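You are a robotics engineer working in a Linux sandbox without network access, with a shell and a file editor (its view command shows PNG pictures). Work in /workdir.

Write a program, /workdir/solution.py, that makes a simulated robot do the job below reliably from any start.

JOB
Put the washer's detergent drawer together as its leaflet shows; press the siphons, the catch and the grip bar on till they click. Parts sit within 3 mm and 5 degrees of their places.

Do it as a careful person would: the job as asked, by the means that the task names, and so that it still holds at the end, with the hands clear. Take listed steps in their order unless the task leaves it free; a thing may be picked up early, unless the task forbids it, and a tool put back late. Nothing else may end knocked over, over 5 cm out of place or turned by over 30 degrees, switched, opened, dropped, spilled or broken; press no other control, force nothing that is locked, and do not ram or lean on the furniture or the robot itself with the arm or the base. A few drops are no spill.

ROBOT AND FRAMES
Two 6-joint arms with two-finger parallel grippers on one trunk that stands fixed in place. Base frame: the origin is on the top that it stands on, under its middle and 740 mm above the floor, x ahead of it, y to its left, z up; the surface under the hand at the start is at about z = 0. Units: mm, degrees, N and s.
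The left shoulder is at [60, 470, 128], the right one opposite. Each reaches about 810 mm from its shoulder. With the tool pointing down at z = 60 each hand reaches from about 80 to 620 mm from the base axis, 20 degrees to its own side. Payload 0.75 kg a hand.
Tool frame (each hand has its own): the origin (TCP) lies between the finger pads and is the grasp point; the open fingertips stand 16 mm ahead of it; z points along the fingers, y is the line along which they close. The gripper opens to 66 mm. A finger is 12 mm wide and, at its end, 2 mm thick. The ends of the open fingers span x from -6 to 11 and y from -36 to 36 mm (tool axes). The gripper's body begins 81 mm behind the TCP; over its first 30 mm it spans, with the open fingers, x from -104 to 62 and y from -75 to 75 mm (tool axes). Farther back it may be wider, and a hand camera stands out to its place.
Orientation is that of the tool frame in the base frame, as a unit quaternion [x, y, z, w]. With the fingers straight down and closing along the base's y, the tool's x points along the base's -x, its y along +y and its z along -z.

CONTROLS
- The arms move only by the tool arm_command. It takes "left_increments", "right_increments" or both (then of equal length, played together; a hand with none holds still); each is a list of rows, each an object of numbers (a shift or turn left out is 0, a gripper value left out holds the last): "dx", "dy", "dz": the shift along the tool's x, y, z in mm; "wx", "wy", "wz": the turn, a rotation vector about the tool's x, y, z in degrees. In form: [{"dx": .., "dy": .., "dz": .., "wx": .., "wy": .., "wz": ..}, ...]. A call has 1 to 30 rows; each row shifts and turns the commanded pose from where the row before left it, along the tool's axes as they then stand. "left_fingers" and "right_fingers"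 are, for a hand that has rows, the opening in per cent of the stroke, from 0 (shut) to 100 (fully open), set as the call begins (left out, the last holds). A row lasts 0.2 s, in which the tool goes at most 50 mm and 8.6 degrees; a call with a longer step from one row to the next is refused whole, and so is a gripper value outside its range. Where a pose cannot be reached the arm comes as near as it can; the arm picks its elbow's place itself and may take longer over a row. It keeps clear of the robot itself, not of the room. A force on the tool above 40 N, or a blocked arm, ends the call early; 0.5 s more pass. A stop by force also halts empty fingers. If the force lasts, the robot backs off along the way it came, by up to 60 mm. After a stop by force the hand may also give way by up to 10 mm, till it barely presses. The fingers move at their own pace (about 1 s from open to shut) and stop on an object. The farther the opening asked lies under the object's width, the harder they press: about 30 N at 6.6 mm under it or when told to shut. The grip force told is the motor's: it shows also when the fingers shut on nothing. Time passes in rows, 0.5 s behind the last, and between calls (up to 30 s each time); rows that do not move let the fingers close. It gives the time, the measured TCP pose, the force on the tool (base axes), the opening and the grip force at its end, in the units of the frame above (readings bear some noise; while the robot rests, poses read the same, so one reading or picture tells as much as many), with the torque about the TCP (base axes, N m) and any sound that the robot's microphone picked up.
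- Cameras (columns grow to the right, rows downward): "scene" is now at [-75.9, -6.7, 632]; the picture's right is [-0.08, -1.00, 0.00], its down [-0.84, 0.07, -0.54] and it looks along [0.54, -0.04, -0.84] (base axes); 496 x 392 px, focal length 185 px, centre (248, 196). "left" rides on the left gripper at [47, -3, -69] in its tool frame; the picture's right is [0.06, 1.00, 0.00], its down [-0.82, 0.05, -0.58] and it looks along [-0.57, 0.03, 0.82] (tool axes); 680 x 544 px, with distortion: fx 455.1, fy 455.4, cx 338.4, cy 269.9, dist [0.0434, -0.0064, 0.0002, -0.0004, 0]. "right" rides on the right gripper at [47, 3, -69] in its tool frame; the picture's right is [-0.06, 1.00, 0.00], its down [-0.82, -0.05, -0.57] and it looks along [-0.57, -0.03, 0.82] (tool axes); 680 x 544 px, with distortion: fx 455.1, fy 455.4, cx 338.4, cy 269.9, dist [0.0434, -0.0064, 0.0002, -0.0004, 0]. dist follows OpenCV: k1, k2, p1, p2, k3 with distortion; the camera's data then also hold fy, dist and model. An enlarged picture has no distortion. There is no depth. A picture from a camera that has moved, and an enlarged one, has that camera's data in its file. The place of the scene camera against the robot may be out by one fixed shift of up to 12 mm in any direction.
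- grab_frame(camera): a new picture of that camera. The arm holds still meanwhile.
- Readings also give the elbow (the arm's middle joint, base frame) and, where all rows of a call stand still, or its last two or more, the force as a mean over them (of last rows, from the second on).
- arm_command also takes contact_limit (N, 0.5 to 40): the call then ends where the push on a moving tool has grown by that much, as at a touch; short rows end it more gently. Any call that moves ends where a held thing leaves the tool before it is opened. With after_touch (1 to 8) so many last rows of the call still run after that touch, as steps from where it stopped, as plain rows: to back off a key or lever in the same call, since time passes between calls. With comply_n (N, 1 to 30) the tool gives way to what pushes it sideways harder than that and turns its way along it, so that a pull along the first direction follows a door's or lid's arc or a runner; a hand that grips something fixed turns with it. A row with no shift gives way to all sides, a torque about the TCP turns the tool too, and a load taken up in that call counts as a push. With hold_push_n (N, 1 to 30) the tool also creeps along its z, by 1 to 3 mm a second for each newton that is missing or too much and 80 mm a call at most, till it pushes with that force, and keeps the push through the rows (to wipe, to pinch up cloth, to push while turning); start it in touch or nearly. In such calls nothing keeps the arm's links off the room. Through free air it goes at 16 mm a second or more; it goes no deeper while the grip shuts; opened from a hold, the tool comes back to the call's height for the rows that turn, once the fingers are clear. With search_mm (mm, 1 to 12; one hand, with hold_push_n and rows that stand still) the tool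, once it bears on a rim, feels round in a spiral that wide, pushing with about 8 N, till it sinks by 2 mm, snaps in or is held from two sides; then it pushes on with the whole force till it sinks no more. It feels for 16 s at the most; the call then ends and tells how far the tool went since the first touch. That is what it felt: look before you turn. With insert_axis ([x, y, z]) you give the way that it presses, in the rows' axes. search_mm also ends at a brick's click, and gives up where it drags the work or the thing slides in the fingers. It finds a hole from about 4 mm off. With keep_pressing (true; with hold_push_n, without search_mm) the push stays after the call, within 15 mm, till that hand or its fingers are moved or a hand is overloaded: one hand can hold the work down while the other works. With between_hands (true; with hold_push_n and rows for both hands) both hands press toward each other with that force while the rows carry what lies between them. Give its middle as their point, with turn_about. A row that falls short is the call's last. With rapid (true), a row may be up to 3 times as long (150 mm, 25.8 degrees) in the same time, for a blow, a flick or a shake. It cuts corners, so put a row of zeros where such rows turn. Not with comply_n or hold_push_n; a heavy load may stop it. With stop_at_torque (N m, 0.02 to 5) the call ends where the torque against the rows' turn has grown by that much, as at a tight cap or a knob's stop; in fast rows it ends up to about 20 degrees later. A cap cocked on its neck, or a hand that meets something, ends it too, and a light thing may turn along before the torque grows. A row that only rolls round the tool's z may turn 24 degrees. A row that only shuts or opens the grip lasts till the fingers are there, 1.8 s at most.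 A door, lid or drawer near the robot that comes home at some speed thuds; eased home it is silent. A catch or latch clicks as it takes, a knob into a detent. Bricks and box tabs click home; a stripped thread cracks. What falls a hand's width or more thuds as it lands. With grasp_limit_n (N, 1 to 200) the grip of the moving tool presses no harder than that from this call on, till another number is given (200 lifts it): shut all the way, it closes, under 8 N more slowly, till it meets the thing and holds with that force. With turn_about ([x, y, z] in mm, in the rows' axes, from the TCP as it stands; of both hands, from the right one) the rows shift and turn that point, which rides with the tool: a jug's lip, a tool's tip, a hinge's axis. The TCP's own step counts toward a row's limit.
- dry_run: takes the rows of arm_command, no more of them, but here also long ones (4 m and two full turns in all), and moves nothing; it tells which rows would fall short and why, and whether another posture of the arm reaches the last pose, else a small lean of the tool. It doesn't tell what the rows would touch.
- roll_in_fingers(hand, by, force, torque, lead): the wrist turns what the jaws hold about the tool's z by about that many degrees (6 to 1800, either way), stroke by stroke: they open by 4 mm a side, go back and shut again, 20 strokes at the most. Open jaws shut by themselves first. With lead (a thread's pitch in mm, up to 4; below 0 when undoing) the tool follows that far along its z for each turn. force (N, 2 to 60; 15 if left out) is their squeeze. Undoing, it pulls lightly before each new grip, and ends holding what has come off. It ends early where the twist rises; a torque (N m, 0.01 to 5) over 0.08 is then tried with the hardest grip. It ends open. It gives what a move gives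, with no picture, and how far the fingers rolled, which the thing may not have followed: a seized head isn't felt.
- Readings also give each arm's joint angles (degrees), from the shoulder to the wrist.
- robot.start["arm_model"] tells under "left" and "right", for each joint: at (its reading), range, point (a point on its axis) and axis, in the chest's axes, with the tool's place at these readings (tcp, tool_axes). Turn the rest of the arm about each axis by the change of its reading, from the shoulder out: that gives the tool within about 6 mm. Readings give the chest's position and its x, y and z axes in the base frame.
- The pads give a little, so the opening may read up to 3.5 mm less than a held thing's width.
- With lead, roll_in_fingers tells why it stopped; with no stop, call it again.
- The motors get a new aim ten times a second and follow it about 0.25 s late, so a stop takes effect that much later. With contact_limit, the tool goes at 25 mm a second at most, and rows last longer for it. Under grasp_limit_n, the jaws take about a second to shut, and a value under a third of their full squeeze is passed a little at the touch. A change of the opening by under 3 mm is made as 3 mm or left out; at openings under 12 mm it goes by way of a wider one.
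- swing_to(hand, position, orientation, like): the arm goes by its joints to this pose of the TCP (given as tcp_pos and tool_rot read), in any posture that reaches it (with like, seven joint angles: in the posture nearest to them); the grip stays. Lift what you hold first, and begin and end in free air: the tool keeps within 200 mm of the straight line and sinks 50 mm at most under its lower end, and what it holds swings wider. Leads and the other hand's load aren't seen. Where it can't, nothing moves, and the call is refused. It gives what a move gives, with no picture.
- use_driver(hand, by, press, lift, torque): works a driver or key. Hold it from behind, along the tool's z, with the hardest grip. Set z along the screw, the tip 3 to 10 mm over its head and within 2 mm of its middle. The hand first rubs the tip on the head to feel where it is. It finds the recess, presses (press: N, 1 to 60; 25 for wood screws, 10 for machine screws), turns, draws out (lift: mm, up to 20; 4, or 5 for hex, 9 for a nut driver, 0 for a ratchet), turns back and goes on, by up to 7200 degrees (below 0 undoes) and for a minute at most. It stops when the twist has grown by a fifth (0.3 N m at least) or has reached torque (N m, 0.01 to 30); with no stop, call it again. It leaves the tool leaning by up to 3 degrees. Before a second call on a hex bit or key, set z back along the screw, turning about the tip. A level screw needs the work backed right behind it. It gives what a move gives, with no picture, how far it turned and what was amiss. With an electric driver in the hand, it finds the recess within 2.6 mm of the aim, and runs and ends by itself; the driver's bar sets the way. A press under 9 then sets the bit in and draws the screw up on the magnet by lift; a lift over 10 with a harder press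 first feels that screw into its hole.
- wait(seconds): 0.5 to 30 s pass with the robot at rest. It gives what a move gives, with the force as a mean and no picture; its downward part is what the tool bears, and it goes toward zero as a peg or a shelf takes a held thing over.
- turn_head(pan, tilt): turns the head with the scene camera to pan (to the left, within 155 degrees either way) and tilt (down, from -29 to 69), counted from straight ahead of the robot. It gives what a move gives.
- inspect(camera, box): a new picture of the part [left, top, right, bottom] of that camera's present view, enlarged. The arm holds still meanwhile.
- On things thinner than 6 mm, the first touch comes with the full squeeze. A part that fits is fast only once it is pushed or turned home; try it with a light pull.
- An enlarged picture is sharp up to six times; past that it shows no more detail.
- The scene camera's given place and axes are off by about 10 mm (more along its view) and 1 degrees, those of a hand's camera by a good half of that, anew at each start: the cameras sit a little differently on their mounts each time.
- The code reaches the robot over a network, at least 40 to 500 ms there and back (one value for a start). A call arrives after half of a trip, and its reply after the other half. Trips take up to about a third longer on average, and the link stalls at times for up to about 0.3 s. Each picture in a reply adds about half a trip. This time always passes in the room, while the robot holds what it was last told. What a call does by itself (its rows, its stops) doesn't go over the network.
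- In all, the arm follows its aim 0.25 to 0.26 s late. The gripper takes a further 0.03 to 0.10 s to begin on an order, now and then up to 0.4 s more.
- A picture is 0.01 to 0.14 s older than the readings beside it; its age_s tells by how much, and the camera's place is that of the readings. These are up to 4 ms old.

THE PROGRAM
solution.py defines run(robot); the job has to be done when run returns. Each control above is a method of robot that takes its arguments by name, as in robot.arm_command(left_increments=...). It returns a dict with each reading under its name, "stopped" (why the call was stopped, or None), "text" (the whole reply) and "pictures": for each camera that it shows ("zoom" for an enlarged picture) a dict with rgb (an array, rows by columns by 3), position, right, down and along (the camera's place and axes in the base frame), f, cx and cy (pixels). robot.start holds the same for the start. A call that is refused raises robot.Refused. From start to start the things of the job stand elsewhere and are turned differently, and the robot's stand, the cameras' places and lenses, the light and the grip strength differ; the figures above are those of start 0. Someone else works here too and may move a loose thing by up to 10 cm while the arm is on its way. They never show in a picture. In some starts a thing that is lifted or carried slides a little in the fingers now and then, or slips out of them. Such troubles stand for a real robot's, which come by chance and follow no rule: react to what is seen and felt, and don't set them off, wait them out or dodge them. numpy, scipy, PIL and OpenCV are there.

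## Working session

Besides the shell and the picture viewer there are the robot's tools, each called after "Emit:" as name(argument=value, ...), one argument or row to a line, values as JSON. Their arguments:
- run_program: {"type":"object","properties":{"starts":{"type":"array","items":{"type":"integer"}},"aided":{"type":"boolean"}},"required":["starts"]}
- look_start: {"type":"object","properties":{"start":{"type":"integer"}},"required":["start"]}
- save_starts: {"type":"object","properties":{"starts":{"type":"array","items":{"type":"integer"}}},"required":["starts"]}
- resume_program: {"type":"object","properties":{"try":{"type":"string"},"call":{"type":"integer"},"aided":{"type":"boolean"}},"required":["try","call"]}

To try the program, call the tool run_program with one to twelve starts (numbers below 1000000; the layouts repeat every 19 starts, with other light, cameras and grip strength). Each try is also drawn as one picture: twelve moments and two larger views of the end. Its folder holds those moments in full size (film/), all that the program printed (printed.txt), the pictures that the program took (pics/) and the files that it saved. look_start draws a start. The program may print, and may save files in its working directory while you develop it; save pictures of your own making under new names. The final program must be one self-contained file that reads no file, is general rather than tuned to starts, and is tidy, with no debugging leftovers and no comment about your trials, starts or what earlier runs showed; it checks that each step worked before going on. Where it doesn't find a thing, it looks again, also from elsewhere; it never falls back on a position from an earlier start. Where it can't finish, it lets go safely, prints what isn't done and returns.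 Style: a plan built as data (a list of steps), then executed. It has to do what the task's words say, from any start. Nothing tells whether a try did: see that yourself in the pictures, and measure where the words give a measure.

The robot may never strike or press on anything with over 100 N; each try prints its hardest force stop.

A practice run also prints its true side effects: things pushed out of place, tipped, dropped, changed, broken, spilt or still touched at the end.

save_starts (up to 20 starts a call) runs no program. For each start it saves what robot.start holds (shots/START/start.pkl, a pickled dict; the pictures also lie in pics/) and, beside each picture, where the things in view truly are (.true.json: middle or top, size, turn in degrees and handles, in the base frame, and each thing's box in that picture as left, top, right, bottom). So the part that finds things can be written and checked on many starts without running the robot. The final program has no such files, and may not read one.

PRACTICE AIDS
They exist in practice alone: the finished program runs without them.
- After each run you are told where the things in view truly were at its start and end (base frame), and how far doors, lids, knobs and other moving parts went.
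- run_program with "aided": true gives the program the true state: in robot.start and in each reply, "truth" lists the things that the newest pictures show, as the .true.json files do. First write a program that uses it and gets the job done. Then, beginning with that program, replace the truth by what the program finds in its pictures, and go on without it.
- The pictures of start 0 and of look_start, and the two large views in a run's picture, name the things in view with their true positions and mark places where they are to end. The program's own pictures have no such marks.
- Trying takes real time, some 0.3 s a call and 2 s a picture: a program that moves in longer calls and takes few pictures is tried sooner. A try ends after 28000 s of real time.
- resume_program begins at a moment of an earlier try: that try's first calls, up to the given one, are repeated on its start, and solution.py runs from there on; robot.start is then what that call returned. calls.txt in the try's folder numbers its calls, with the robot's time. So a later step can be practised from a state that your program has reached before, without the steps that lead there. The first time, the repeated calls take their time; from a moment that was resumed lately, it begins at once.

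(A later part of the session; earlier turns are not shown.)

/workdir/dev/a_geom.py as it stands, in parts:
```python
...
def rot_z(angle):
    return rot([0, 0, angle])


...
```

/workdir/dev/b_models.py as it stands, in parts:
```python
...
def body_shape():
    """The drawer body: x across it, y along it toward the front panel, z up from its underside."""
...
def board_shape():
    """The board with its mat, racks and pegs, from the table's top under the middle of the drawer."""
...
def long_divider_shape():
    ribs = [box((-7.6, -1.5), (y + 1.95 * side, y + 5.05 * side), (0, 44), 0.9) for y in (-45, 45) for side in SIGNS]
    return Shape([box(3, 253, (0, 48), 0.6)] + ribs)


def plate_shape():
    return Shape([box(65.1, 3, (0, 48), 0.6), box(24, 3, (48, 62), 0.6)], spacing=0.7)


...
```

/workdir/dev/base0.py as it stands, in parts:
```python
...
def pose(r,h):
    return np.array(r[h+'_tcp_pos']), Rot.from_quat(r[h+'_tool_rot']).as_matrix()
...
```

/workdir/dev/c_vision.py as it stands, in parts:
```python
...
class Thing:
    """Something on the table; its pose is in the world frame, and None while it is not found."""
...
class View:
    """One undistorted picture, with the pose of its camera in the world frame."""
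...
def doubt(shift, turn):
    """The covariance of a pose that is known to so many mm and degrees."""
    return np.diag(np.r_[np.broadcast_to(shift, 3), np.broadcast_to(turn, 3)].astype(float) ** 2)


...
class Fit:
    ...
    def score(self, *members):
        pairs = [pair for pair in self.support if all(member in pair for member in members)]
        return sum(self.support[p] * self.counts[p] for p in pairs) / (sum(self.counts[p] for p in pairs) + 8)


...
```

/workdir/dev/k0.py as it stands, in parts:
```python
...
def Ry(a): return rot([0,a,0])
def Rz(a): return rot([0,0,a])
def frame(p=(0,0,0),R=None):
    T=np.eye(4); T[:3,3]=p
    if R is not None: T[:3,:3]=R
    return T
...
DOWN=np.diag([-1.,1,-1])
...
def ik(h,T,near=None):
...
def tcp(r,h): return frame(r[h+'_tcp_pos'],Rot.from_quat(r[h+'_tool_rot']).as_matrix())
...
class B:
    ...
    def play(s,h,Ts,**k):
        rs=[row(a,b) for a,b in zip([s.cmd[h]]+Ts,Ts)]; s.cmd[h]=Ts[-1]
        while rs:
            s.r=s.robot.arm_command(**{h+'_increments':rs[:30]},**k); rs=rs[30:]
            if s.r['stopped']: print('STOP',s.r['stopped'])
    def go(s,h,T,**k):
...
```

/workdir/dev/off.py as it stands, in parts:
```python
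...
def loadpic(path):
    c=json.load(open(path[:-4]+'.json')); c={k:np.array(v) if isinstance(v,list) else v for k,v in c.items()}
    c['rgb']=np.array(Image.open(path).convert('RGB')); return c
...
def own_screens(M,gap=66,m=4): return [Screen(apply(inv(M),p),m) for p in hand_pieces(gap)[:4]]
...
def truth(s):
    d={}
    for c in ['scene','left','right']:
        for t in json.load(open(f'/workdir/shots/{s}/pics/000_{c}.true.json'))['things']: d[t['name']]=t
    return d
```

```bash
cd /workdir; cat > /tmp/t9.py <<'E'
import pickle,numpy as np,glob
np.set_printoptions(precision=2,suppress=True,linewidth=200)
for s in (0,):
    L=pickle.load(open(sorted(glob.glob(f'/workdir/runs/*_start{s}*/log.pkl'))[-1],'rb')); q0=L[0][2]
    print(s,q0)
    for tag,t,c,q,j,F,M,p,r in L: print(tag,'%5.1f'%t,(c-q0)[[0,2]],q-c,np.array(F),p)
E
python3 /tmp/t9.py
```

```text
0 [52.91 25.09 84.6   0.07 40.31 -0.13]
a   5.5 [0. 0.] [-0.08 -0.92 -0.05 -0.41  0.53  0.35] [2.2 2.2 4.4] [400.8, -21.8, 108.5]
s   6.6 [0. 0.] [-0.11 -0.87 -0.08 -0.27  0.61  0.13] [1.4 1.7 3.4] [400.7, -21.9, 108.0]
s   7.6 [0. 0.] [-0.07 -0.84  0.02 -0.3   0.49  0.19] [1.  1.3 3.7] [400.4, -21.8, 107.3]
s   8.6 [0. 0.] [-0.09 -0.78 -0.04 -0.24  0.61  0.19] [0.1 0.4 4.4] [400.3, -21.9, 106.9]
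s   9.6 [0. 0.] [-0.11 -0.82  0.04 -0.22  0.57  0.16] [0.2 0.3 2.6] [400.3, -22.2, 106.8]
s  10.7 [0. 0.] [-0.1  -0.82  0.13 -0.2   0.45  0.1 ] [ 0.4 -0.3  2.9] [400.2, -22.2, 106.4]
s  11.7 [0. 0.] [-0.05 -0.77  0.05 -0.32  0.63  0.22] [ 0.  -0.1  2.4] [399.9, -22.2, 106.1]
s  12.7 [0.06 0.16] [-0.14 -0.65 -0.03 -0.19  0.32  0.01] [-1.5 -3.7  0.9] [399.8, -21.9, 103.9]
s  13.7 [0.12 0.32] [-0.16 -0.55 -0.19 -0.23  0.24  0.07] [ 1.1 -0.4  2.8] [399.3, -21.7, 102.0]
s  14.8 [0.18 0.48] [-0.24 -0.65 -0.15 -0.09 -0.   -0.19] [1.2 0.9 3.7] [398.7, -21.9, 101.0]
s  15.8 [0.24 0.64] [-0.09 -0.52 -0.32 -0.48  0.1   0.25] [ 0.6 -0.2  2.4] [397.2, -21.6, 98.6]
s  16.8 [0.3 0.8] [-0.04 -0.42 -0.5  -0.65  0.11  0.25] [ 0.5 -1.2  2.2] [396.2, -21.3, 96.6]
s  17.8 [0.36 0.96] [-0.14 -0.32 -0.63 -0.18  0.38 -0.02] [-0.8 -0.6  1.4] [394.7, -21.9, 94.0]
s  18.9 [0.42 1.12] [-0.12 -0.33 -0.37 -0.43  0.2   0.11] [1.3 1.2 2.3] [393.2, -23.1, 90.6]
s  20.0 [0.48 1.28] [-0.18 -0.42 -0.45 -0.26  0.16 -0.05] [1.4 1.6 2.6] [392.4, -23.2, 90.0]
s  21.1 [0.54 1.44] [-0.09 -0.41 -0.28 -0.39  0.28  0.01] [1.3 2.7 3.4] [389.8, -24.3, 86.5]
s  22.1 [0.6 1.6] [-0.08 -0.46 -0.27 -0.38 -0.01  0.13] [1.3 2.1 3.1] [388.9, -24.0, 85.3]
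s  23.2 [0.6 1.6] [-0.14 -0.42 -0.27 -0.13  0.03 -0.03] [1.6 1.1 3.3] [388.8, -24.1, 84.9]
s  24.2 [0.6 1.6] [-0.14 -0.48 -0.07 -0.13 -0.11 -0.03] [0.1 1.3 3. ] [388.5, -24.5, 84.4]
s  25.2 [0.6 1.6] [-0.13 -0.4  -0.17 -0.17  0.08 -0.09] [ 0.3 -1.8  2. ] [388.4, -24.6, 84.0]
w  30.0 [0.6 1.6] [-0.12 -0.33 -0.15 -0.1   0.07 -0.13] [-0.8 -1.6  1.9] [388.1, -24.6, 83.1]
w  34.8 [0.6 1.6] [-0.15 -0.25 -0.1  -0.    0.05 -0.21] [-1.1 -1.4  1.2] [388.0, -24.8, 82.1]
s  35.8 [0.6 1.6] [-0.09 -0.22 -0.12 -0.19  0.09 -0.05] [-1.5 -1.   1.4] [387.9, -24.8, 81.9]
s  36.9 [0.54 1.44] [-0.06 -0.14  0.06  0.    0.28 -0.03] [-5.6 -7.7 -0.8] [387.7, -25.1, 81.7]
s  38.0 [0.48 1.28] [ 0.07 -0.02  0.12 -0.43  0.51  0.35] [-5.6 -7.3  0.1] [388.2, -25.4, 81.8]
s  39.0 [0.42 1.12] [ 0.09  0.04  0.29 -0.18  0.48  0.16] [-3.4 -4.6 -0.3] [388.5, -25.1, 82.3]
s  40.0 [0.36 0.96] [ 0.1   0.07  0.41 -0.53  0.47  0.32] [-5.5 -7.5 -0.1] [390.0, -25.5, 83.3]
s  41.0 [0.3 0.8] [ 0.14  0.23  0.38 -0.34  0.54  0.35] [-3.8 -4.4 -1.4] [390.6, -24.7, 83.9]
s  42.1 [0.24 0.64] [ 0.05  0.35  0.34 -0.04  0.38  0.13] [-4.7 -3.7 -0.6] [392.5, -23.9, 85.3]
s  43.1 [0.18 0.48] [ 0.13  0.4   0.1  -0.09  0.45  0.28] [-5.7 -7.9 -2.2] [393.9, -22.3, 88.3]
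s  44.1 [0.12 0.32] [ 0.19  0.54  0.07 -0.39  0.59  0.46] [-4.3 -5.1 -3.2] [395.1, -22.2, 89.1]
s  45.1 [0.06 0.16] [ 0.17  0.64  0.11 -0.27  0.53  0.58] [-2.8 -2.4 -0.6] [396.3, -21.8, 90.0]
s  46.2 [0. 0.] [ 0.15  0.66  0.18 -0.21  0.57  0.46] [-3.1 -4.  -2.7] [397.4, -21.8, 91.3]
s  47.2 [-0.06 -0.16] [ 0.04  0.74  0.24  0.02  0.58 -0.11] [-3.5 -3.9 -2.7] [399.0, -22.0, 92.3]
s  48.2 [-0.12 -0.32] [-0.01  0.87  0.09  0.16  0.68 -0.03] [-2.5 -2.4 -1.1] [400.6, -21.4, 93.9]
s  49.3 [-0.18 -0.48] [0.06 0.9  0.29 0.01 0.65 0.06] [-3.4 -4.5 -3.6] [401.2, -21.5, 94.5]
s  50.3 [-0.24 -0.64] [0.07 0.95 0.37 0.02 0.39 0.12] [ 0.7  2.3 -0.9] [402.6, -20.7, 96.0]
s  51.3 [-0.3 -0.8] [ 0.15  0.99  0.35 -0.14  0.38  0.44] [-3.8 -3.4 -3.6] [403.7, -20.0, 97.9]
s  52.4 [-0.36 -0.96] [ 0.19  1.17  0.18 -0.49  0.26  0.62] [ 0.7  1.8 -1. ] [406.0, -19.0, 99.6]
s  53.5 [-0.42 -1.12] [ 0.2   1.16  0.16 -0.33  0.37  0.58] [-3.8 -3.3 -3.8] [406.8, -18.5, 101.8]
s  54.5 [-0.48 -1.28] [ 0.27  1.19  0.06 -0.43  0.18  0.71] [ 1.8  1.4 -1.1] [408.3, -17.0, 104.6]
s  55.5 [-0.54 -1.44] [ 0.21  1.3   0.19 -0.3   0.19  0.66] [-2.  -2.2 -3.8] [409.5, -17.4, 104.8]
s  56.5 [-0.6 -1.6] [ 0.09  1.42 -0.02 -0.15  0.37 -0.13] [ 0.5  2.6 -1.4] [411.7, -17.2, 106.9]
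w  61.3 [-0.6 -1.6] [ 0.02  1.24  0.09  0.05  0.11 -0.27] [ 2.2  1.7 -1.2] [412.1, -17.1, 108.5]
w  66.1 [-0.6 -1.6] [ 0.04  1.15  0.05 -0.16  0.02 -0.02] [ 1.7  2.8 -1.6] [412.6, -16.9, 109.8]
s  67.1 [-0.6 -1.6] [ 0.03  1.14 -0.   -0.15  0.08 -0.04] [ 1.9  2.9 -2.7] [412.7, -16.9, 110.1]
s  68.2 [-0.48 -1.28] [-0.04  0.97 -0.36 -0.49  0.02  0.32] [ 4.2  5.3 -0.8] [412.4, -17.0, 110.0]
s  69.2 [-0.36 -0.96] [-0.13  0.78 -0.47 -0.05  0.16 -0.01] [3.8 4.5 0.4] [409.8, -17.5, 108.0]
s  70.3 [-0.24 -0.64] [-0.15  0.66 -0.35 -0.3   0.11  0.03] [1.7 3.6 0.6] [407.6, -19.0, 104.2]
s  71.3 [-0.12 -0.32] [-0.22  0.42 -0.42 -0.12 -0.07 -0.08] [4.4 4.8 1.8] [405.8, -19.1, 103.1]
s  72.3 [0. 0.] [-0.16  0.29 -0.38 -0.16  0.02 -0.2 ] [3.5 4.5 1.9] [402.5, -19.9, 99.6]
s  73.3 [0.12 0.32] [-0.12  0.06 -0.23 -0.2  -0.16 -0.28] [0.3 1.2 2. ] [399.6, -20.5, 97.0]
s  74.4 [0.24 0.64] [-0.08 -0.01 -0.33 -0.28 -0.07  0.2 ] [2.4 3.5 2. ] [396.9, -21.0, 94.0]
s  75.4 [0.36 0.96] [-0.07 -0.25 -0.5  -0.34  0.24  0.04] [ 1.1 -0.1  2.5] [394.3, -21.9, 92.7]
s  76.4 [0.48 1.28] [-0.14 -0.35 -0.42 -0.25  0.08 -0.12] [1.3 1.3 3.5] [392.1, -22.9, 89.3]
s  77.5 [0.6 1.6] [-0.2  -0.46 -0.35 -0.27 -0.06  0.1 ] [1.6 0.3 3. ] [390.0, -24.1, 85.9]
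s  78.5 [0. 0.] [-0.01  0.41  0.57  0.16  0.38 -0.19] [-5.2 -5.3 -2.7] [397.3, -23.2, 91.5]
w  83.3 [0. 0.] [-0.03  0.41  0.19  0.08  0.37 -0.1 ] [-2.9 -3.9 -1.6] [398.7, -21.9, 94.0]
w  88.1 [0. 0.] [-0.09  0.42  0.04  0.2   0.38 -0.23] [-2.4 -2.7 -0.7] [399.4, -21.5, 95.0]
```

```bash
cd /workdir; cat > /tmp/x1.py <<'E'
import pickle,time
def run(robot):
    b=B(robot); log=[]
    b.go('left',frame([250,400,300],DOWN))
    h='right'
    T=frame([400,-20,100],Rz(53)@Ry(-30)@DOWN); b.go(h,T)
    def rec(tag):
        r=b.r; log.append((tag,r['time_s'],b.cmd[h],tcp(r,h),r[h+'_joint angles'],r[h+'_wrist_force'],r[h+'_moment'],r.get(h+'_mean force')))
    rec('a'); t=time.time()
    for i in range(3): b.r=robot.wait(seconds=30); rec('w')
    for d in [(.2,0,0)]*4+[(0,.2,0)]*4+[(-.5,0,0)]*3+[(0,-.5,0)]*3+[(0,0,0)]*2+[(0,0,-1)]*3:
        T=frame(d)@T; b.play(h,[T]); rec('s'); b.r=robot.wait(seconds=3); rec('w'); b.r=robot.wait(seconds=17); rec('w')
    print(time.time()-t)
    pickle.dump(log,open('log.pkl','wb'))
E
cat dev/k0.py /tmp/x1.py > solution.py
```

```text
(no output)
```

Emit:
run_program(
  starts=[0],
  aided=true,
)

```text
start 0: the program ran to its end; ended at 529 s after 62 calls; force stops 0; side effects: none; picture: runs/012_start0/film.png
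truly, at the start (base frame, mm): long divider middle [251.0, 0.0, 33.0], turned -90.0 degrees; short divider middle [259.0, 310.0, 40.0], turned -90.0 degrees; liquid flap middle [319.0, 310.0, 40.0], turned -90.0 degrees; softener cup middle [343.0, -392.0, 39.0], turned -58.0 degrees; bleach cup middle [400.0, -258.0, 39.0], turned -94.0 degrees; front panel middle [449.0, 239.0, 46.0], turned -90.0 degrees; softener siphon middle [427.0, -345.0, 22.0], turned -104.0 degrees; bleach siphon middle [529.0, -379.0, 22.0], turned 24.0 degrees; release catch middle [233.0, -298.0, 18.0], turned 58.0 degrees; grip bar middle [419.0, 287.0, 17.0], turned -104.0 degrees; drawer body middle [389.0, 3.0, 37.0], turned -90.0 degrees; detergent drawer board middle [379.0, 10.0, 12.0], turned -90.0 degrees; detergent drawer leaflet middle [649.0, 10.0, 133.0], turned -90.0 degrees
truly, at the end (base frame, mm): long divider middle [251.0, 0.0, 33.0], turned -90.0 degrees; short divider middle [259.0, 310.0, 40.0], turned -90.0 degrees; liquid flap middle [319.0, 310.0, 40.0], turned -90.0 degrees; softener cup middle [343.0, -392.0, 39.0], turned -58.0 degrees; bleach cup middle [400.0, -258.0, 39.0], turned -94.0 degrees; front panel middle [449.0, 239.0, 46.0], turned -90.0 degrees; softener siphon middle [427.0, -345.0, 22.0], turned -104.0 degrees; release catch middle [233.0, -298.0, 18.0], turned 58.0 degrees; grip bar middle [419.0, 287.0, 17.0], turned -104.0 degrees; drawer body middle [389.0, 3.0, 37.0], turned -90.0 degrees; detergent drawer board middle [379.0, 10.0, 12.0], turned -90.0 degrees; detergent drawer leaflet middle [649.0, 10.0, 133.0], turned -90.0 degrees
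249.38063788414001
```

```bash
cd /workdir; cat > /tmp/t9.py <<'E'
exec(open('/workdir/dev/k0.py').read())
import pickle,glob
for s in (0,):
    L=pickle.load(open(sorted(glob.glob(f'/workdir/runs/*_start{s}*/log.pkl'))[-1],'rb')); T0=L[0][2]
    for tag,t,c,T,j,F,M,mf in L: print(tag,'%5.1f'%t,(c-T0)[:3,3],(T-c)[:3,3],np.array(j)[[0,1,3,4,5,6]]-ik('right',c),np.array(mf or F))
E
python3 /tmp/t9.py
```

```text
a   5.5 [0. 0. 0.] [ 0.7 -1.9  7.9] [-0.11 -0.69 -0.3  -0.27  0.69  0.33] [2.1 1.7 4.4]
w  36.4 [0. 0. 0.] [-0.9 -2.2  1.7] [-0.01 -0.29  0.1  -0.27  0.49  0.23] [-0.6  -0.93  1.82]
w  67.2 [0. 0. 0.] [-0.9 -1.9 -0. ] [-0.01 -0.09  0.1  -0.27  0.49  0.23] [-0.76 -0.89  0.59]
w  98.0 [0. 0. 0.] [-1.2 -2.1 -1. ] [-0.01  0.01  0.1  -0.27  0.49  0.23] [-0.36 -0.49  0.26]
s  99.0 [ 0.2  0.  -0. ] [-1.3 -2.1 -1. ] [ 0.01 -0.01  0.14 -0.28  0.47  0.26] [-3.4 -4.2 -0.9]
w 102.8 [ 0.2  0.  -0. ] [-1.1 -2.  -1. ] [ 0.01 -0.01  0.14 -0.28  0.47  0.16] [-1.26 -1.38  0.49]
w 120.7 [ 0.2  0.  -0. ] [-0.4 -2.3 -1.6] [ 0.01  0.09  0.14 -0.18  0.37  0.16] [-0.44 -0.22  0.68]
s 121.7 [ 0.4  0.  -0. ] [-0.6 -2.3 -1.6] [ 0.03  0.07  0.17 -0.2   0.36  0.19] [-3.5 -4.7 -1.2]
w 125.5 [ 0.4  0.  -0. ] [-0.3 -2.  -1.3] [-0.07  0.07  0.07 -0.2   0.36  0.19] [-2.93 -3.66 -0.41]
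w 143.3 [ 0.4  0.  -0. ] [-0.2 -1.5 -1.7] [-0.07  0.17 -0.13 -0.2   0.36  0.19] [-1.35 -1.69  0.11]
s 144.4 [ 0.6  0.  -0. ] [-0.4 -1.5 -1.7] [-0.05  0.15 -0.09 -0.21  0.34  0.22] [-1.1 -0.6  0.8]
w 148.2 [ 0.6  0.  -0. ] [-0.4 -1.5 -1.8] [-0.05  0.15 -0.09 -0.21  0.34  0.22] [-0.74 -0.82  0.37]
w 166.0 [ 0.6  0.  -0. ] [-0.3 -1.5 -2.3] [-0.05  0.25 -0.09 -0.21  0.34  0.22] [-0.55 -0.5   0.17]
s 167.0 [ 0.8  0.  -0. ] [-0.5 -1.5 -2.3] [-0.03  0.22 -0.05 -0.23  0.33  0.14] [-0.4 -0.3  0.3]
w 170.9 [ 0.8  0.  -0. ] [-0.4 -1.6 -2.5] [-0.03  0.22 -0.05 -0.23  0.33  0.14] [-0.8  -0.13  0.47]
w 188.7 [ 0.8  0.  -0. ] [-0.1 -1.8 -3. ] [-0.03  0.32 -0.05 -0.23  0.33  0.14] [-0.4  -0.36  0.36]
s 189.8 [ 0.8  0.2 -0. ] [-0.1 -2.  -3. ] [-0.05  0.3  -0.   -0.22  0.31  0.12] [-1.  -2.6 -1.1]
w 193.6 [ 0.8  0.2 -0. ] [-0.1 -1.7 -2.8] [-0.05  0.3  -0.   -0.22  0.31  0.12] [-1.24 -1.87 -0.48]
w 211.4 [ 0.8  0.2 -0. ] [-0.2 -1.7 -2.8] [-0.05  0.3  -0.1  -0.22  0.31  0.12] [-0.49 -0.92  0.  ]
s 212.5 [ 0.8  0.4 -0. ] [-0.1 -1.9 -2.8] [-0.06  0.27 -0.06 -0.21  0.29  0.1 ] [-2.  -3.   0.5]
w 216.3 [ 0.8  0.4 -0. ] [ 0.1 -1.6 -2.6] [-0.06  0.37 -0.06 -0.21  0.29  0.1 ] [-2.24 -2.76  0.02]
w 234.1 [ 0.8  0.4 -0. ] [ 0.4 -1.3 -2.9] [-0.06  0.47 -0.16 -0.21  0.29  0.1 ] [-1.04 -1.41  0.18]
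s 235.1 [ 0.8  0.6 -0. ] [ 0.4 -1.5 -2.9] [-0.08  0.44 -0.11 -0.19  0.27  0.08] [-0.8 -0.4  0.3]
w 238.9 [ 0.8  0.6 -0. ] [ 0.4 -1.5 -3. ] [-0.08  0.44 -0.11 -0.19  0.27  0.08] [-0.48 -0.84  0.39]
w 256.7 [ 0.8  0.6 -0. ] [ 0.3 -1.  -3. ] [ 0.02  0.44 -0.31 -0.19  0.37  0.08] [-0.81 -1.3  -0.05]
s 257.7 [ 0.8  0.8 -0. ] [ 0.3 -1.2 -3. ] [ 0.01  0.41 -0.26 -0.18  0.35  0.06] [-0.6 -1.4 -0.9]
w 261.5 [ 0.8  0.8 -0. ] [ 0.3 -1.2 -3.1] [ 0.01  0.51 -0.26 -0.18  0.35  0.06] [-0.65 -0.86 -0.06]
w 279.4 [ 0.8  0.8 -0. ] [-0.1 -0.7 -3.6] [ 0.01  0.51 -0.26 -0.18  0.35  0.06] [-0.24 -0.52  0.05]
s 280.5 [ 0.3  0.8 -0. ] [ 0.4 -0.7 -3.6] [-0.04  0.56 -0.35 -0.15  0.39 -0.01] [-0.2 -0.1  0.4]
w 284.3 [ 0.3  0.8 -0. ] [ 0.4 -0.7 -3.7] [-0.04  0.56 -0.35 -0.15  0.39 -0.01] [-0.16 -0.49  0.22]
w 302.1 [ 0.3  0.8 -0. ] [ 0.4 -0.7 -3.9] [-0.04  0.56 -0.35 -0.15  0.39 -0.01] [-0.14 -0.23  0.03]
s 303.1 [-0.2  0.8 -0. ] [ 0.8 -0.7 -3.9] [-0.09  0.62 -0.44 -0.11  0.42 -0.09] [2.6 2.3 1.5]
w 307.0 [-0.2  0.8 -0. ] [ 0.9 -1.  -4.4] [-0.09  0.62 -0.34 -0.11  0.42 -0.09] [1.95 2.4  1.14]
w 324.8 [-0.2  0.8 -0. ] [ 0.7 -1.2 -4.9] [-0.09  0.62 -0.24 -0.21  0.32 -0.09] [0.69 0.85 0.41]
s 325.8 [-0.7  0.8 -0. ] [ 1.2 -1.2 -4.9] [-0.14  0.67 -0.33 -0.17  0.36 -0.06] [-0.9 -0.1  0.3]
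w 329.6 [-0.7  0.8 -0. ] [ 1.1 -1.1 -4.8] [-0.14  0.67 -0.33 -0.17  0.36 -0.06] [-0.11 -0.4   0.16]
w 347.4 [-0.7  0.8 -0. ] [ 0.9 -0.8 -4.7] [-0.04  0.67 -0.33 -0.17  0.36 -0.06] [ 0.04 -0.24 -0.09]
s 348.5 [-0.7  0.3 -0. ] [ 0.6 -0.4 -4.8] [-0.    0.75 -0.45 -0.2   0.41 -0.  ] [2.4 2.2 0.3]
w 352.3 [-0.7  0.3 -0. ] [ 0.5 -0.6 -5.1] [-0.    0.75 -0.45 -0.2   0.41 -0.  ] [1.75 2.03 0.52]
w 370.1 [-0.7  0.3 -0. ] [ 0.2 -0.8 -5.2] [-0.    0.75 -0.35 -0.2   0.41 -0.  ] [0.78 0.88 0.05]
s 371.1 [-0.7 -0.2 -0. ] [ 0.2 -0.3 -5.2] [ 0.03  0.82 -0.47 -0.23  0.45  0.05] [0.9 1.  0.3]
w 375.0 [-0.7 -0.2 -0. ] [ 0.4 -0.4 -5.1] [ 0.03  0.72 -0.47 -0.23  0.45  0.05] [-0.05  0.11 -0.59]
w 392.9 [-0.7 -0.2 -0. ] [ 0.5 -0.8 -4.5] [-0.07  0.72 -0.47 -0.23  0.45  0.05] [ 0.11  0.4  -0.31]
s 393.9 [-0.7 -0.7 -0. ] [ 0.5 -0.4 -4.5] [-0.03  0.79 -0.59 -0.26  0.5   0.  ] [2.7 4.8 1.6]
w 397.7 [-0.7 -0.7 -0. ] [ 0.5 -0.7 -5. ] [-0.03  0.79 -0.49 -0.26  0.5   0.  ] [2.58 3.81 0.9 ]
w 415.5 [-0.7 -0.7 -0. ] [ 0.1 -1.  -5. ] [-0.03  0.69 -0.29 -0.16  0.5   0.  ] [ 1.15  1.5  -0.1 ]
s 416.5 [-0.7 -0.7 -0. ] [ 0.1 -1.  -5. ] [-0.03  0.69 -0.29 -0.16  0.5   0.  ] [ 0.46  0.64 -0.1 ]
w 420.4 [-0.7 -0.7 -0. ] [ 0.1 -1.  -4.9] [-0.03  0.69 -0.29 -0.16  0.5   0.  ] [ 0.58  0.77 -0.27]
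w 438.1 [-0.7 -0.7 -0. ] [ 0.4 -1.2 -4.4] [-0.03  0.59 -0.29 -0.16  0.5   0.  ] [ 0.4   0.52 -0.18]
s 439.2 [-0.7 -0.7 -0. ] [ 0.4 -1.2 -4.4] [-0.03  0.59 -0.29 -0.16  0.5   0.  ] [ 0.26  0.29 -0.19]
w 442.9 [-0.7 -0.7 -0. ] [ 0.4 -1.2 -4.3] [-0.03  0.59 -0.29 -0.16  0.5   0.  ] [ 0.45  0.43 -0.18]
w 460.8 [-0.7 -0.7 -0. ] [ 0.4 -1.2 -4. ] [-0.03  0.59 -0.29 -0.16  0.5   0.  ] [ 0.25  0.32 -0.14]
s 461.8 [-0.7 -0.7 -1. ] [ 0.4 -1.2 -3. ] [-0.03  0.53 -0.39 -0.16  0.66  0.11] [3.4 3.8 2. ]
w 465.6 [-0.7 -0.7 -1. ] [ 0.2 -1.4 -3.5] [-0.03  0.53 -0.29 -0.16  0.56  0.11] [2.25 2.97 1.33]
w 483.4 [-0.7 -0.7 -1. ] [ 0.6 -1.1 -3.1] [-0.03  0.53 -0.39 -0.16  0.46  0.01] [-0.26 -0.44  0.04]
s 484.5 [-0.7 -0.7 -2. ] [ 0.6 -1.  -2.1] [-0.03  0.46 -0.48 -0.16  0.62  0.11] [2.7 3.4 2. ]
w 488.2 [-0.7 -0.7 -2. ] [ 0.4 -1.2 -2.6] [-0.03  0.46 -0.38 -0.16  0.62  0.11] [1.98 2.79 1.51]
w 506.0 [-0.7 -0.7 -2. ] [ 0.  -1.2 -3.3] [-0.03  0.46 -0.18 -0.16  0.42  0.11] [0.63 0.88 0.62]
s 507.1 [-0.7 -0.7 -3. ] [ 0.  -1.1 -2.4] [-0.03  0.39 -0.27 -0.16  0.58  0.11] [1.4 1.2 1.6]
w 510.9 [-0.7 -0.7 -3. ] [ 0.1 -1.3 -2.7] [-0.03  0.39 -0.27 -0.16  0.48  0.11] [0.7  1.32 1.27]
w 528.7 [-0.7 -0.7 -3. ] [ 0.5 -1.8 -3.2] [-0.13  0.39 -0.17 -0.16  0.38  0.01] [0.11 0.33 0.63]
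```

```bash
cd /workdir; cat > /tmp/x1.py <<'E'
import pickle,time
def run(robot):
    b=B(robot); log=[]
    b.go('left',frame([250,400,300],DOWN))
    h='right'
    T=frame([400,-20,100],Rz(53)@Ry(-30)@DOWN); b.go(h,T)
    def rec(tag):
        r=b.r; log.append((tag,r['time_s'],b.cmd[h],tcp(r,h),r[h+'_joint angles'],r[h+'_wrist_force'],r[h+'_moment'],r.get(h+'_mean force')))
    b.r=robot.wait(seconds=20); rec('w')
    u=np.array([.6,.8,0])
    for a in [.002,-.002]*5+[.3,-.3]*6+[.1]*12+[3,-3]*5:
        T=frame(u*a)@T; b.play(h,[T]*4); rec('s')
    pickle.dump(log,open('log.pkl','wb'))
E
cat dev/k0.py /tmp/x1.py > solution.py
```

```text
(no output)
```

Emit:
run_program(
  starts=[0],
  aided=true,
)

```text
start 0: the program ran to its end; ended at 98 s after 47 calls; force stops 0; side effects: none; picture: runs/013_start0/film.png
truly, at the start (base frame, mm): long divider middle [251.0, 0.0, 33.0], turned -90.0 degrees; short divider middle [259.0, 310.0, 40.0], turned -90.0 degrees; liquid flap middle [319.0, 310.0, 40.0], turned -90.0 degrees; softener cup middle [343.0, -392.0, 39.0], turned -58.0 degrees; bleach cup middle [400.0, -258.0, 39.0], turned -94.0 degrees; front panel middle [449.0, 239.0, 46.0], turned -90.0 degrees; softener siphon middle [427.0, -345.0, 22.0], turned -104.0 degrees; bleach siphon middle [529.0, -379.0, 22.0], turned 24.0 degrees; release catch middle [233.0, -298.0, 18.0], turned 58.0 degrees; grip bar middle [419.0, 287.0, 17.0], turned -104.0 degrees; drawer body middle [389.0, 3.0, 37.0], turned -90.0 degrees; detergent drawer board middle [379.0, 10.0, 12.0], turned -90.0 degrees; detergent drawer leaflet middle [649.0, 10.0, 133.0], turned -90.0 degrees
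truly, at the end (base frame, mm): long divider middle [251.0, 0.0, 33.0], turned -90.0 degrees; short divider middle [259.0, 310.0, 40.0], turned -90.0 degrees; liquid flap middle [319.0, 310.0, 40.0], turned -90.0 degrees; softener cup middle [343.0, -392.0, 39.0], turned -58.0 degrees; bleach cup middle [400.0, -258.0, 39.0], turned -94.0 degrees; front panel middle [449.0, 239.0, 46.0], turned -90.0 degrees; softener siphon middle [427.0, -345.0, 22.0], turned -104.0 degrees; release catch middle [233.0, -298.0, 18.0], turned 58.0 degrees; grip bar middle [419.0, 287.0, 17.0], turned -104.0 degrees; drawer body middle [389.0, 3.0, 37.0], turned -90.0 degrees; detergent drawer board middle [379.0, 10.0, 12.0], turned -90.0 degrees; detergent drawer leaflet middle [649.0, 10.0, 133.0], turned -90.0 degrees
```

```bash
cd /workdir; python3 /tmp/t9.py
```

```text
w  26.4 [0. 0. 0.] [-0.8 -2.2  2.8] [-0.01 -0.39  0.1  -0.27  0.49  0.23] [-0.41 -0.72  2.2 ]
s  28.0 [ 0.  0. -0.] [-0.8 -2.2  2.6] [-0.01 -0.39  0.1  -0.27  0.48  0.23] [-1.27 -1.55  1.22]
s  29.6 [ 0.  0. -0.] [-0.8 -2.2  2.4] [-0.01 -0.39  0.1  -0.27  0.49  0.23] [-0.86 -1.43  1.08]
s  31.3 [ 0.  0. -0.] [-0.8 -2.2  2.3] [-0.01 -0.29  0.1  -0.27  0.48  0.23] [-1.12 -1.17  1.01]
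s  32.9 [ 0.  0. -0.] [-0.9 -2.2  2.2] [-0.01 -0.29  0.1  -0.27  0.49  0.23] [-1.   -1.45  1.11]
s  34.6 [ 0.  0. -0.] [-0.9 -2.2  2. ] [-0.01 -0.29  0.1  -0.27  0.48  0.23] [-1.   -1.22  0.99]
s  36.2 [ 0.  0. -0.] [-0.9 -2.2  1.9] [-0.01 -0.29  0.1  -0.27  0.49  0.23] [-1.08 -1.26  0.69]
s  37.8 [ 0.  0. -0.] [-0.9 -2.2  1.7] [-0.01 -0.29  0.1  -0.27  0.48  0.23] [-0.91 -1.36  0.82]
s  39.4 [ 0.  0. -0.] [-0.9 -2.4  1.6] [-0.01 -0.29  0.1  -0.27  0.49  0.23] [-0.99 -0.89  0.96]
s  41.0 [ 0.  0. -0.] [-0.9 -2.3  1.4] [-0.01 -0.29  0.1  -0.27  0.48  0.23] [-0.94 -1.23  0.7 ]
s  42.7 [ 0.  0. -0.] [-0.9 -2.3  1.3] [-0.01 -0.19  0.1  -0.27  0.49  0.23] [-1.06 -1.18  0.8 ]
s  44.3 [ 0.18  0.24 -0.  ] [-1.08 -2.54  1.4 ] [-0.01 -0.24  0.19 -0.27  0.45  0.23] [-4.38 -5.39 -0.69]
s  45.9 [ 0.  0. -0.] [-0.7 -2.1  1.5] [-0.01 -0.19  0.   -0.27  0.49  0.23] [-4.17 -5.06  0.03]
s  47.6 [ 0.18  0.24 -0.  ] [-0.78 -2.14  1.5 ] [-0.01 -0.24  0.09 -0.27  0.45  0.23] [-4.3  -5.36 -0.06]
s  49.2 [ 0.  0. -0.] [-0.4 -1.6  1.5] [-0.01 -0.19 -0.1  -0.27  0.49  0.23] [-3.88 -4.78  0.32]
s  50.8 [ 0.18  0.24 -0.  ] [-0.48 -1.74  1.5 ] [-0.01 -0.14 -0.01 -0.27  0.45  0.23] [-3.24 -4.39  0.08]
s  52.4 [ 0.  0. -0.] [-0.2 -1.4  1.5] [-0.01 -0.09 -0.1  -0.27  0.49  0.23] [-3.01 -4.01  0.34]
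s  54.1 [ 0.18  0.24 -0.  ] [-0.38 -1.54  1.5 ] [-0.01 -0.14 -0.11 -0.27  0.45  0.23] [-2.98 -3.65  0.31]
s  55.7 [ 0.  0. -0.] [-0.2 -1.2  1.3] [-0.01 -0.09 -0.2  -0.27  0.49  0.23] [-1.01 -1.01  1.34]
s  57.4 [ 0.18  0.24 -0.  ] [-0.28 -1.44  1.3 ] [-0.01 -0.14 -0.11 -0.27  0.45  0.13] [-4.22 -5.07  0.21]
s  59.0 [ 0.  0. -0.] [ 0.  -1.1  1.4] [-0.01  0.01 -0.2  -0.27  0.49  0.13] [-4.12 -5.57  0.36]
s  60.6 [ 0.18  0.24 -0.  ] [-0.18 -1.04  1.4 ] [-0.01 -0.04 -0.21 -0.27  0.45  0.13] [-3.65 -4.66 -0.1 ]
s  62.2 [ 0.  0. -0.] [ 0.  -0.8  1.2] [-0.01  0.01 -0.3  -0.27  0.49  0.13] [0.02 0.16 1.96]
s  63.9 [ 0.06  0.08 -0.  ] [-0.06 -0.98  0.9 ] [-0.01 -0.01 -0.27 -0.27  0.47  0.13] [0.08 0.12 2.11]
s  65.5 [ 0.12  0.16 -0.  ] [-0.12 -1.26  0.5 ] [-0.01 -0.02 -0.14 -0.27  0.46  0.13] [0.18 0.02 1.54]
s  67.1 [ 0.18  0.24 -0.  ] [-0.18 -1.34  0.2 ] [-0.01  0.06 -0.11 -0.27  0.45  0.13] [-0.17 -0.36  1.82]
s  68.8 [ 0.24  0.32 -0.  ] [-0.24 -1.52  0.1 ] [-0.01  0.04 -0.08 -0.27  0.44  0.13] [-1.18 -2.19  0.75]
s  70.4 [ 0.3  0.4 -0. ] [-0.2 -1.4  0.1] [-0.01  0.02 -0.15 -0.27  0.43  0.13] [-2.45 -3.36  0.91]
s  72.0 [ 0.36  0.48 -0.  ] [-0.26 -1.38  0.  ] [-0.01  0.   -0.12 -0.27  0.41  0.13] [-1.35 -2.69  0.84]
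s  73.6 [ 0.42  0.56 -0.  ] [-0.22 -1.36  0.1 ] [-0.01 -0.02 -0.09 -0.27  0.4   0.13] [-4.9  -6.03 -0.75]
s  75.2 [ 0.48  0.64 -0.  ] [-0.18 -1.24  0.2 ] [-0.01  0.07 -0.16 -0.27  0.39  0.13] [-4.12 -5.28 -0.67]
s  76.8 [ 0.54  0.72 -0.  ] [-0.04 -1.12  0.5 ] [-0.01  0.05 -0.13 -0.27  0.38  0.13] [-3.89 -4.73 -0.47]
s  78.5 [ 0.6  0.8 -0. ] [ 0.  -1.1  0.5] [-0.01  0.03 -0.1  -0.27  0.37  0.13] [-3.36 -4.14  0.08]
s  80.1 [ 0.66  0.88 -0.  ] [ 0.04 -1.18  0.5 ] [-0.01  0.01 -0.17 -0.27  0.35  0.13] [-3.26 -3.76 -0.32]
s  81.7 [ 0.72  0.96 -0.  ] [-0.02 -1.16  0.4 ] [-0.01 -0.01 -0.13 -0.27  0.34  0.13] [-0.94 -1.38  0.4 ]
s  83.3 [ 2.52  3.36 -0.  ] [-0.82 -2.36  1.5 ] [-0.01 -0.26  0.28 -0.27  0.28  0.13] [-7.2  -9.5  -1.23]
s  84.9 [ 0.72  0.96 -0.  ] [0.98 0.04 1.1 ] [-0.01  0.29 -0.63 -0.27  0.64  0.13] [2.4  3.53 2.28]
s  86.5 [ 2.52  3.36 -0.  ] [-0.62 -1.96  1.6 ] [-0.01 -0.26  0.08 -0.27  0.38  0.13] [-6.4  -8.91 -1.1 ]
s  88.2 [ 0.72  0.96 -0.  ] [1.08 0.34 1.2 ] [-0.01  0.29 -0.83 -0.27  0.74  0.13] [2.86 3.58 2.41]
s  89.8 [ 2.52  3.36 -0.  ] [-0.62 -1.46  1.6 ] [-0.01 -0.16 -0.02 -0.27  0.38  0.13] [-6.94 -9.32 -1.55]
s  91.4 [ 0.72  0.96 -0.  ] [0.98 0.84 1.3 ] [-0.01  0.39 -0.93 -0.27  0.84  0.13] [2.69 3.25 2.61]
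s  93.0 [ 2.52  3.36 -0.  ] [-0.52 -1.16  1.9 ] [-0.01 -0.16 -0.12 -0.27  0.48  0.13] [-6.92 -9.01 -1.38]
s  94.7 [ 0.72  0.96 -0.  ] [0.98 0.94 0.8 ] [-0.01  0.49 -0.93 -0.27  0.74  0.13] [2.88 3.57 2.86]
s  96.3 [ 2.52  3.36 -0.  ] [-0.82 -1.56  0.6 ] [-0.01 -0.06 -0.02 -0.27  0.38  0.13] [-4.63 -6.34 -0.85]
s  98.0 [ 0.72  0.96 -0.  ] [0.98 0.84 0.5 ] [-0.01  0.49 -0.93 -0.27  0.74  0.13] [1.83 2.95 1.73]
```

```bash
cd /workdir; cat > dev/loc9b.py <<'E'
import os; os.environ['OPENBLAS_NUM_THREADS']='1'
exec(open('/workdir/dev/off.py').read())
cv2.setNumThreads(1)
body=Thing('body',body_shape(),'white'); board=Thing('board',board_shape())
ld=Thing('ld',long_divider_shape()); fl=Thing('fl',plate_shape()); sd=Thing('sd',plate_shape())
out=pickle.load(open('/workdir/dev/loc9.pkl','rb'))
for s in out:
    c=truth(s)['detergent drawer board']['centre']; board.pose=frame([c[0]+10,c[1]-10,0]); body.pose=frame([c[0]+10,c[1]-10,11])
    ld.pose=board.pose@frame([-134.5,0,9]); fl.pose=board.pose@frame([-70,310,9],rot_z(90)); sd.pose=board.pose@frame([-130,310,9],rot_z(90)); A=[body,board,ld,fl,sd]
    res=[]
    for h,f,C,T,sc,M,r,cov in out[s]:
        v=View(loadpic(f),T,own_screens(M),[.93,1,1.08])
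        for k in range(2): R=fit([(v,t) for t in A],{v:(v.pose,doubt(50,15))},A,(8,6,5,4,3,2.5))
        res.append((h,f,C,v.pose,R.score(v),M,r,R.covariance[v]))
    out[s]=res; print(s,np.array([r[4] for r in res]))
pickle.dump(out,open('/workdir/dev/loc9.pkl','wb'))
E
python3 dev/loc9b.py; sed -i "s/^for extra in .*/for extra in ({},{'sag':.15},{'bt':4},{'br':.7},{'br':.7,'bt':4},{'sag':.15,'br':.7,'bt':4},{'sag':.15,'br':.7,'bt':4,'len':2},{'sag':.15,'br':.7,'bt':4,'back':.1},{'sag':.15,'br':.7,'bt':4,'foc':.5},{'sag':.15,'br':.7,'bt':4,'sin':.5},{'sag':.15,'br':.7,'bt':4,'gain':.3}):/" /tmp/t4.py; python3 /tmp/t4.py; python3 - <<'E'
exec(open('/workdir/dev/off.py').read())
for s in range(19):
    t=truth(s); b=np.array(t['detergent drawer board']['centre']); print(s,*[(np.array(t[n]['centre'])-b,t[n]['yaw']) if n in t else None for n in ('detergent drawer leaflet','drawer body','long divider')])
E
```

```text
0 [0.82 0.88 0.81 0.86 0.82 0.87 0.78 0.86 0.84 0.81 0.88 0.8  0.62 0.88 0.8  0.73 0.88 0.84]
1 [0.86 0.88 0.85 0.86 0.89 0.86 0.8  0.87 0.86 0.83 0.87 0.82 0.88 0.86 0.86 0.75 0.82 0.85]
2 [0.84 0.89 0.82 0.57 0.88 0.84 0.78 0.88 0.84 0.84 0.89 0.8  0.86 0.9  0.84 0.71 0.86 0.84]
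3 [0.79 0.86 0.82 0.81 0.86 0.86 0.73 0.86 0.83 0.87 0.88 0.82 0.88 0.86 0.86 0.77 0.79 0.83]
4 [0.82 0.84 0.81 0.87 0.87 0.78 0.73 0.84 0.82 0.8  0.85 0.8  0.86 0.82 0.8  0.73 0.85 0.8 ]
5 [0.84 0.87 0.86 0.9  0.88 0.83 0.75 0.83 0.86 0.84 0.87 0.83 0.61 0.89 0.8  0.7  0.89 0.85]
7 [0.85 0.87 0.81 0.85 0.78 0.82 0.75 0.78 0.86 0.9  0.72 0.87 0.92 0.61 0.85 0.79 0.84 0.86]
9 [0.8  0.85 0.82 0.83 0.89 0.87 0.74 0.89 0.83 0.84 0.86 0.82 0.84 0.85 0.86 0.75 0.86 0.82]
10 [0.86 0.89 0.85 0.91 0.86 0.89 0.79 0.88 0.86 0.85 0.89 0.86 0.85 0.88 0.74 0.76 0.82 0.78]
15 [0.85 0.9  0.83 0.91 0.85 0.9  0.75 0.87 0.86 0.87 0.9  0.86 0.91 0.86 0.86 0.77 0.9  0.85]
18 [0.84 0.89 0.83 0.87 0.84 0.89 0.8  0.88 0.83 0.81 0.85 0.83 0.82 0.87 0.74 0.74 0.81 0.82]
{} 1221 [1.23 0.76 0.68 0.11 0.24 0.04]
    mean [] sd []
{'sag': 0.15} 1144 [1.1  0.88 0.59 0.14 0.21 0.04]
    mean [0.03 0.04 0.02] sd [0.06 0.05 0.05]
{'bt': 4} 477 [1.18 0.68 0.54 0.11 0.2  0.04]
    mean [-1.98 -0.43 -0.02] sd [4.58 2.59 1.75]
{'br': 0.7} 1046 [1.02 0.75 0.59 0.08 0.19 0.04]
    mean [-0.07  0.49] sd [0.65 0.43]
{'br': 0.7, 'bt': 4} 331 [0.91 0.57 0.5  0.08 0.14 0.04]
    mean [-0.05  0.49 -1.52 -0.45 -0.19] sd [0.62 0.41 4.73 2.33 1.83]
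{'sag': 0.15, 'br': 0.7, 'bt': 4} 401 [0.9  0.5  0.5  0.08 0.14 0.04]
    mean [ 0.02  0.02 -0.   -0.05  0.48 -1.28 -0.41 -0.3 ] sd [0.01 0.02 0.02 0.6  0.41 4.67 2.27 1.88]
{'sag': 0.15, 'br': 0.7, 'bt': 4, 'len': 2} 438 [0.87 0.5  0.51 0.08 0.14 0.04]
    mean [ 0.02  0.02 -0.01 -0.05  0.49 -1.17 -0.38 -0.08 -0.27 -0.11] sd [0.02 0.02 0.02 0.61 0.42 4.73 2.3  1.7  0.38 0.82]
{'sag': 0.15, 'br': 0.7, 'bt': 4, 'back': 0.1} 604 [0.87 0.47 0.5  0.08 0.14 0.04]
    mean [ 0.02  0.02 -0.   -0.05  0.48 -1.37 -0.42 -0.3   0.   -0.    0.    0.01  0.01  0.  ] sd [0.02 0.02 0.01 0.6  0.42 4.67 2.37 1.86 0.02 0.02 0.02 0.02 0.02 0.02]
{'sag': 0.15, 'br': 0.7, 'bt': 4, 'foc': 0.5} 403 [0.91 0.5  0.5  0.08 0.14 0.04]
    mean [ 0.02  0.02 -0.   -0.05  0.47 -1.29 -0.42 -0.31  0.01] sd [0.01 0.02 0.02 0.6  0.41 4.69 2.28 1.87 0.22]
{'sag': 0.15, 'br': 0.7, 'bt': 4, 'sin': 0.5} 656 [0.86 0.52 0.5  0.08 0.14 0.04]
    mean [ 0.02  0.02 -0.   -0.05  0.48 -1.53 -0.74  0.02  0.09 -0.01  0.03 -0.02 -0.03 -0.04  0.26  0.09  0.03 -0.   -0.07 -0.06] sd [0.02 0.01 0.01 0.59 0.41 4.55 2.37 1.91 0.17 0.04 0.08 0.17 0.06 0.04 0.15 0.08 0.09 0.09 0.15 0.1 ]
{'sag': 0.15, 'br': 0.7, 'bt': 4, 'gain': 0.3} 570 [0.87 0.52 0.51 0.08 0.14 0.04]
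    mean [ 0.02  0.02 -0.   -0.04  0.47 -1.53 -0.63  0.14 -0.06 -0.03 -0.01 -0.01  0.04 -0.02] sd [0.02 0.01 0.01 0.59 0.41 4.56 2.39 1.83 0.08 0.03 0.07 0.09 0.09 0.01]
0 (array([270.,   0., 121.]), -90.0) (array([10., -7., 25.]), -90.0) (array([-128.,  -10.,   21.]), -90.0)
1 (array([270.,   0., 121.]), -90.0) (array([10., -6., 25.]), -90.0) (array([-128.,  -10.,   21.]), -90.0)
2 (array([270.,   0., 121.]), -90.0) (array([10., -7., 25.]), -90.0) (array([-128.,  -10.,   21.]), -90.0)
3 (array([270.,   0., 121.]), -90.0) (array([10., -7., 25.]), -90.0) (array([-128.,  -10.,   21.]), -90.0)
4 (array([270.,   0., 121.]), -90.0) (array([10., -6., 25.]), -90.0) (array([-128.,  -10.,   21.]), -90.0)
5 (array([270.,   0., 121.]), -90.0) (array([10., -6., 25.]), -90.0) (array([-128.,  -10.,   21.]), -90.0)
6 (array([270.,   0., 121.]), -90.0) (array([10., -6., 25.]), -90.0) (array([-128.,  -10.,   21.]), -90.0)
7 (array([273.,  27., 121.]), -90.0) (array([10., -6., 25.]), -90.0) (array([-128.,  -10.,   21.]), -90.0)
8 (array([270.,   0., 121.]), -90.0) (array([10., -6., 25.]), -90.0) (array([-128.,  -10.,   21.]), -90.0)
9 (array([270.,   0., 121.]), -90.0) (array([10., -6., 25.]), -90.0) (array([-128.,  -10.,   21.]), -90.0)
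10 (array([270.,   0., 121.]), -90.0) (array([10., -7., 25.]), -90.0) (array([-128.,  -10.,   21.]), -90.0)
11 (array([270.,   0., 121.]), -90.0) (array([10., -6., 25.]), -90.0) (array([-128.,  -10.,   21.]), -90.0)
12 (array([270.,   0., 121.]), -90.0) (array([10., -7., 25.]), -90.0) (array([-128.,  -10.,   21.]), -90.0)
13 (array([270.,   0., 121.]), -90.0) (array([10., -7., 25.]), -90.0) (array([-128.,  -10.,   21.]), -90.0)
14 (array([270.,   0., 121.]), -90.0) (array([10., -7., 25.]), -90.0) (array([-128.,  -10.,   21.]), -90.0)
15 (array([270.,   0., 121.]), -90.0) (array([10., -7., 25.]), -90.0) (array([-128.,  -10.,   21.]), -90.0)
16 (array([270.,   0., 121.]), -90.0) (array([10., -7., 25.]), -90.0) (array([-128.,  -10.,   21.]), -90.0)
17 (array([270.,   0., 121.]), -90.0) (array([10., -6., 25.]), -90.0) (array([-128.,  -10.,   21.]), -90.0)
18 (array([270.,   0., 121.]), -90.0) (array([10., -6., 25.]), -90.0) (array([-128.,  -10.,   21.]), -90.0)
```

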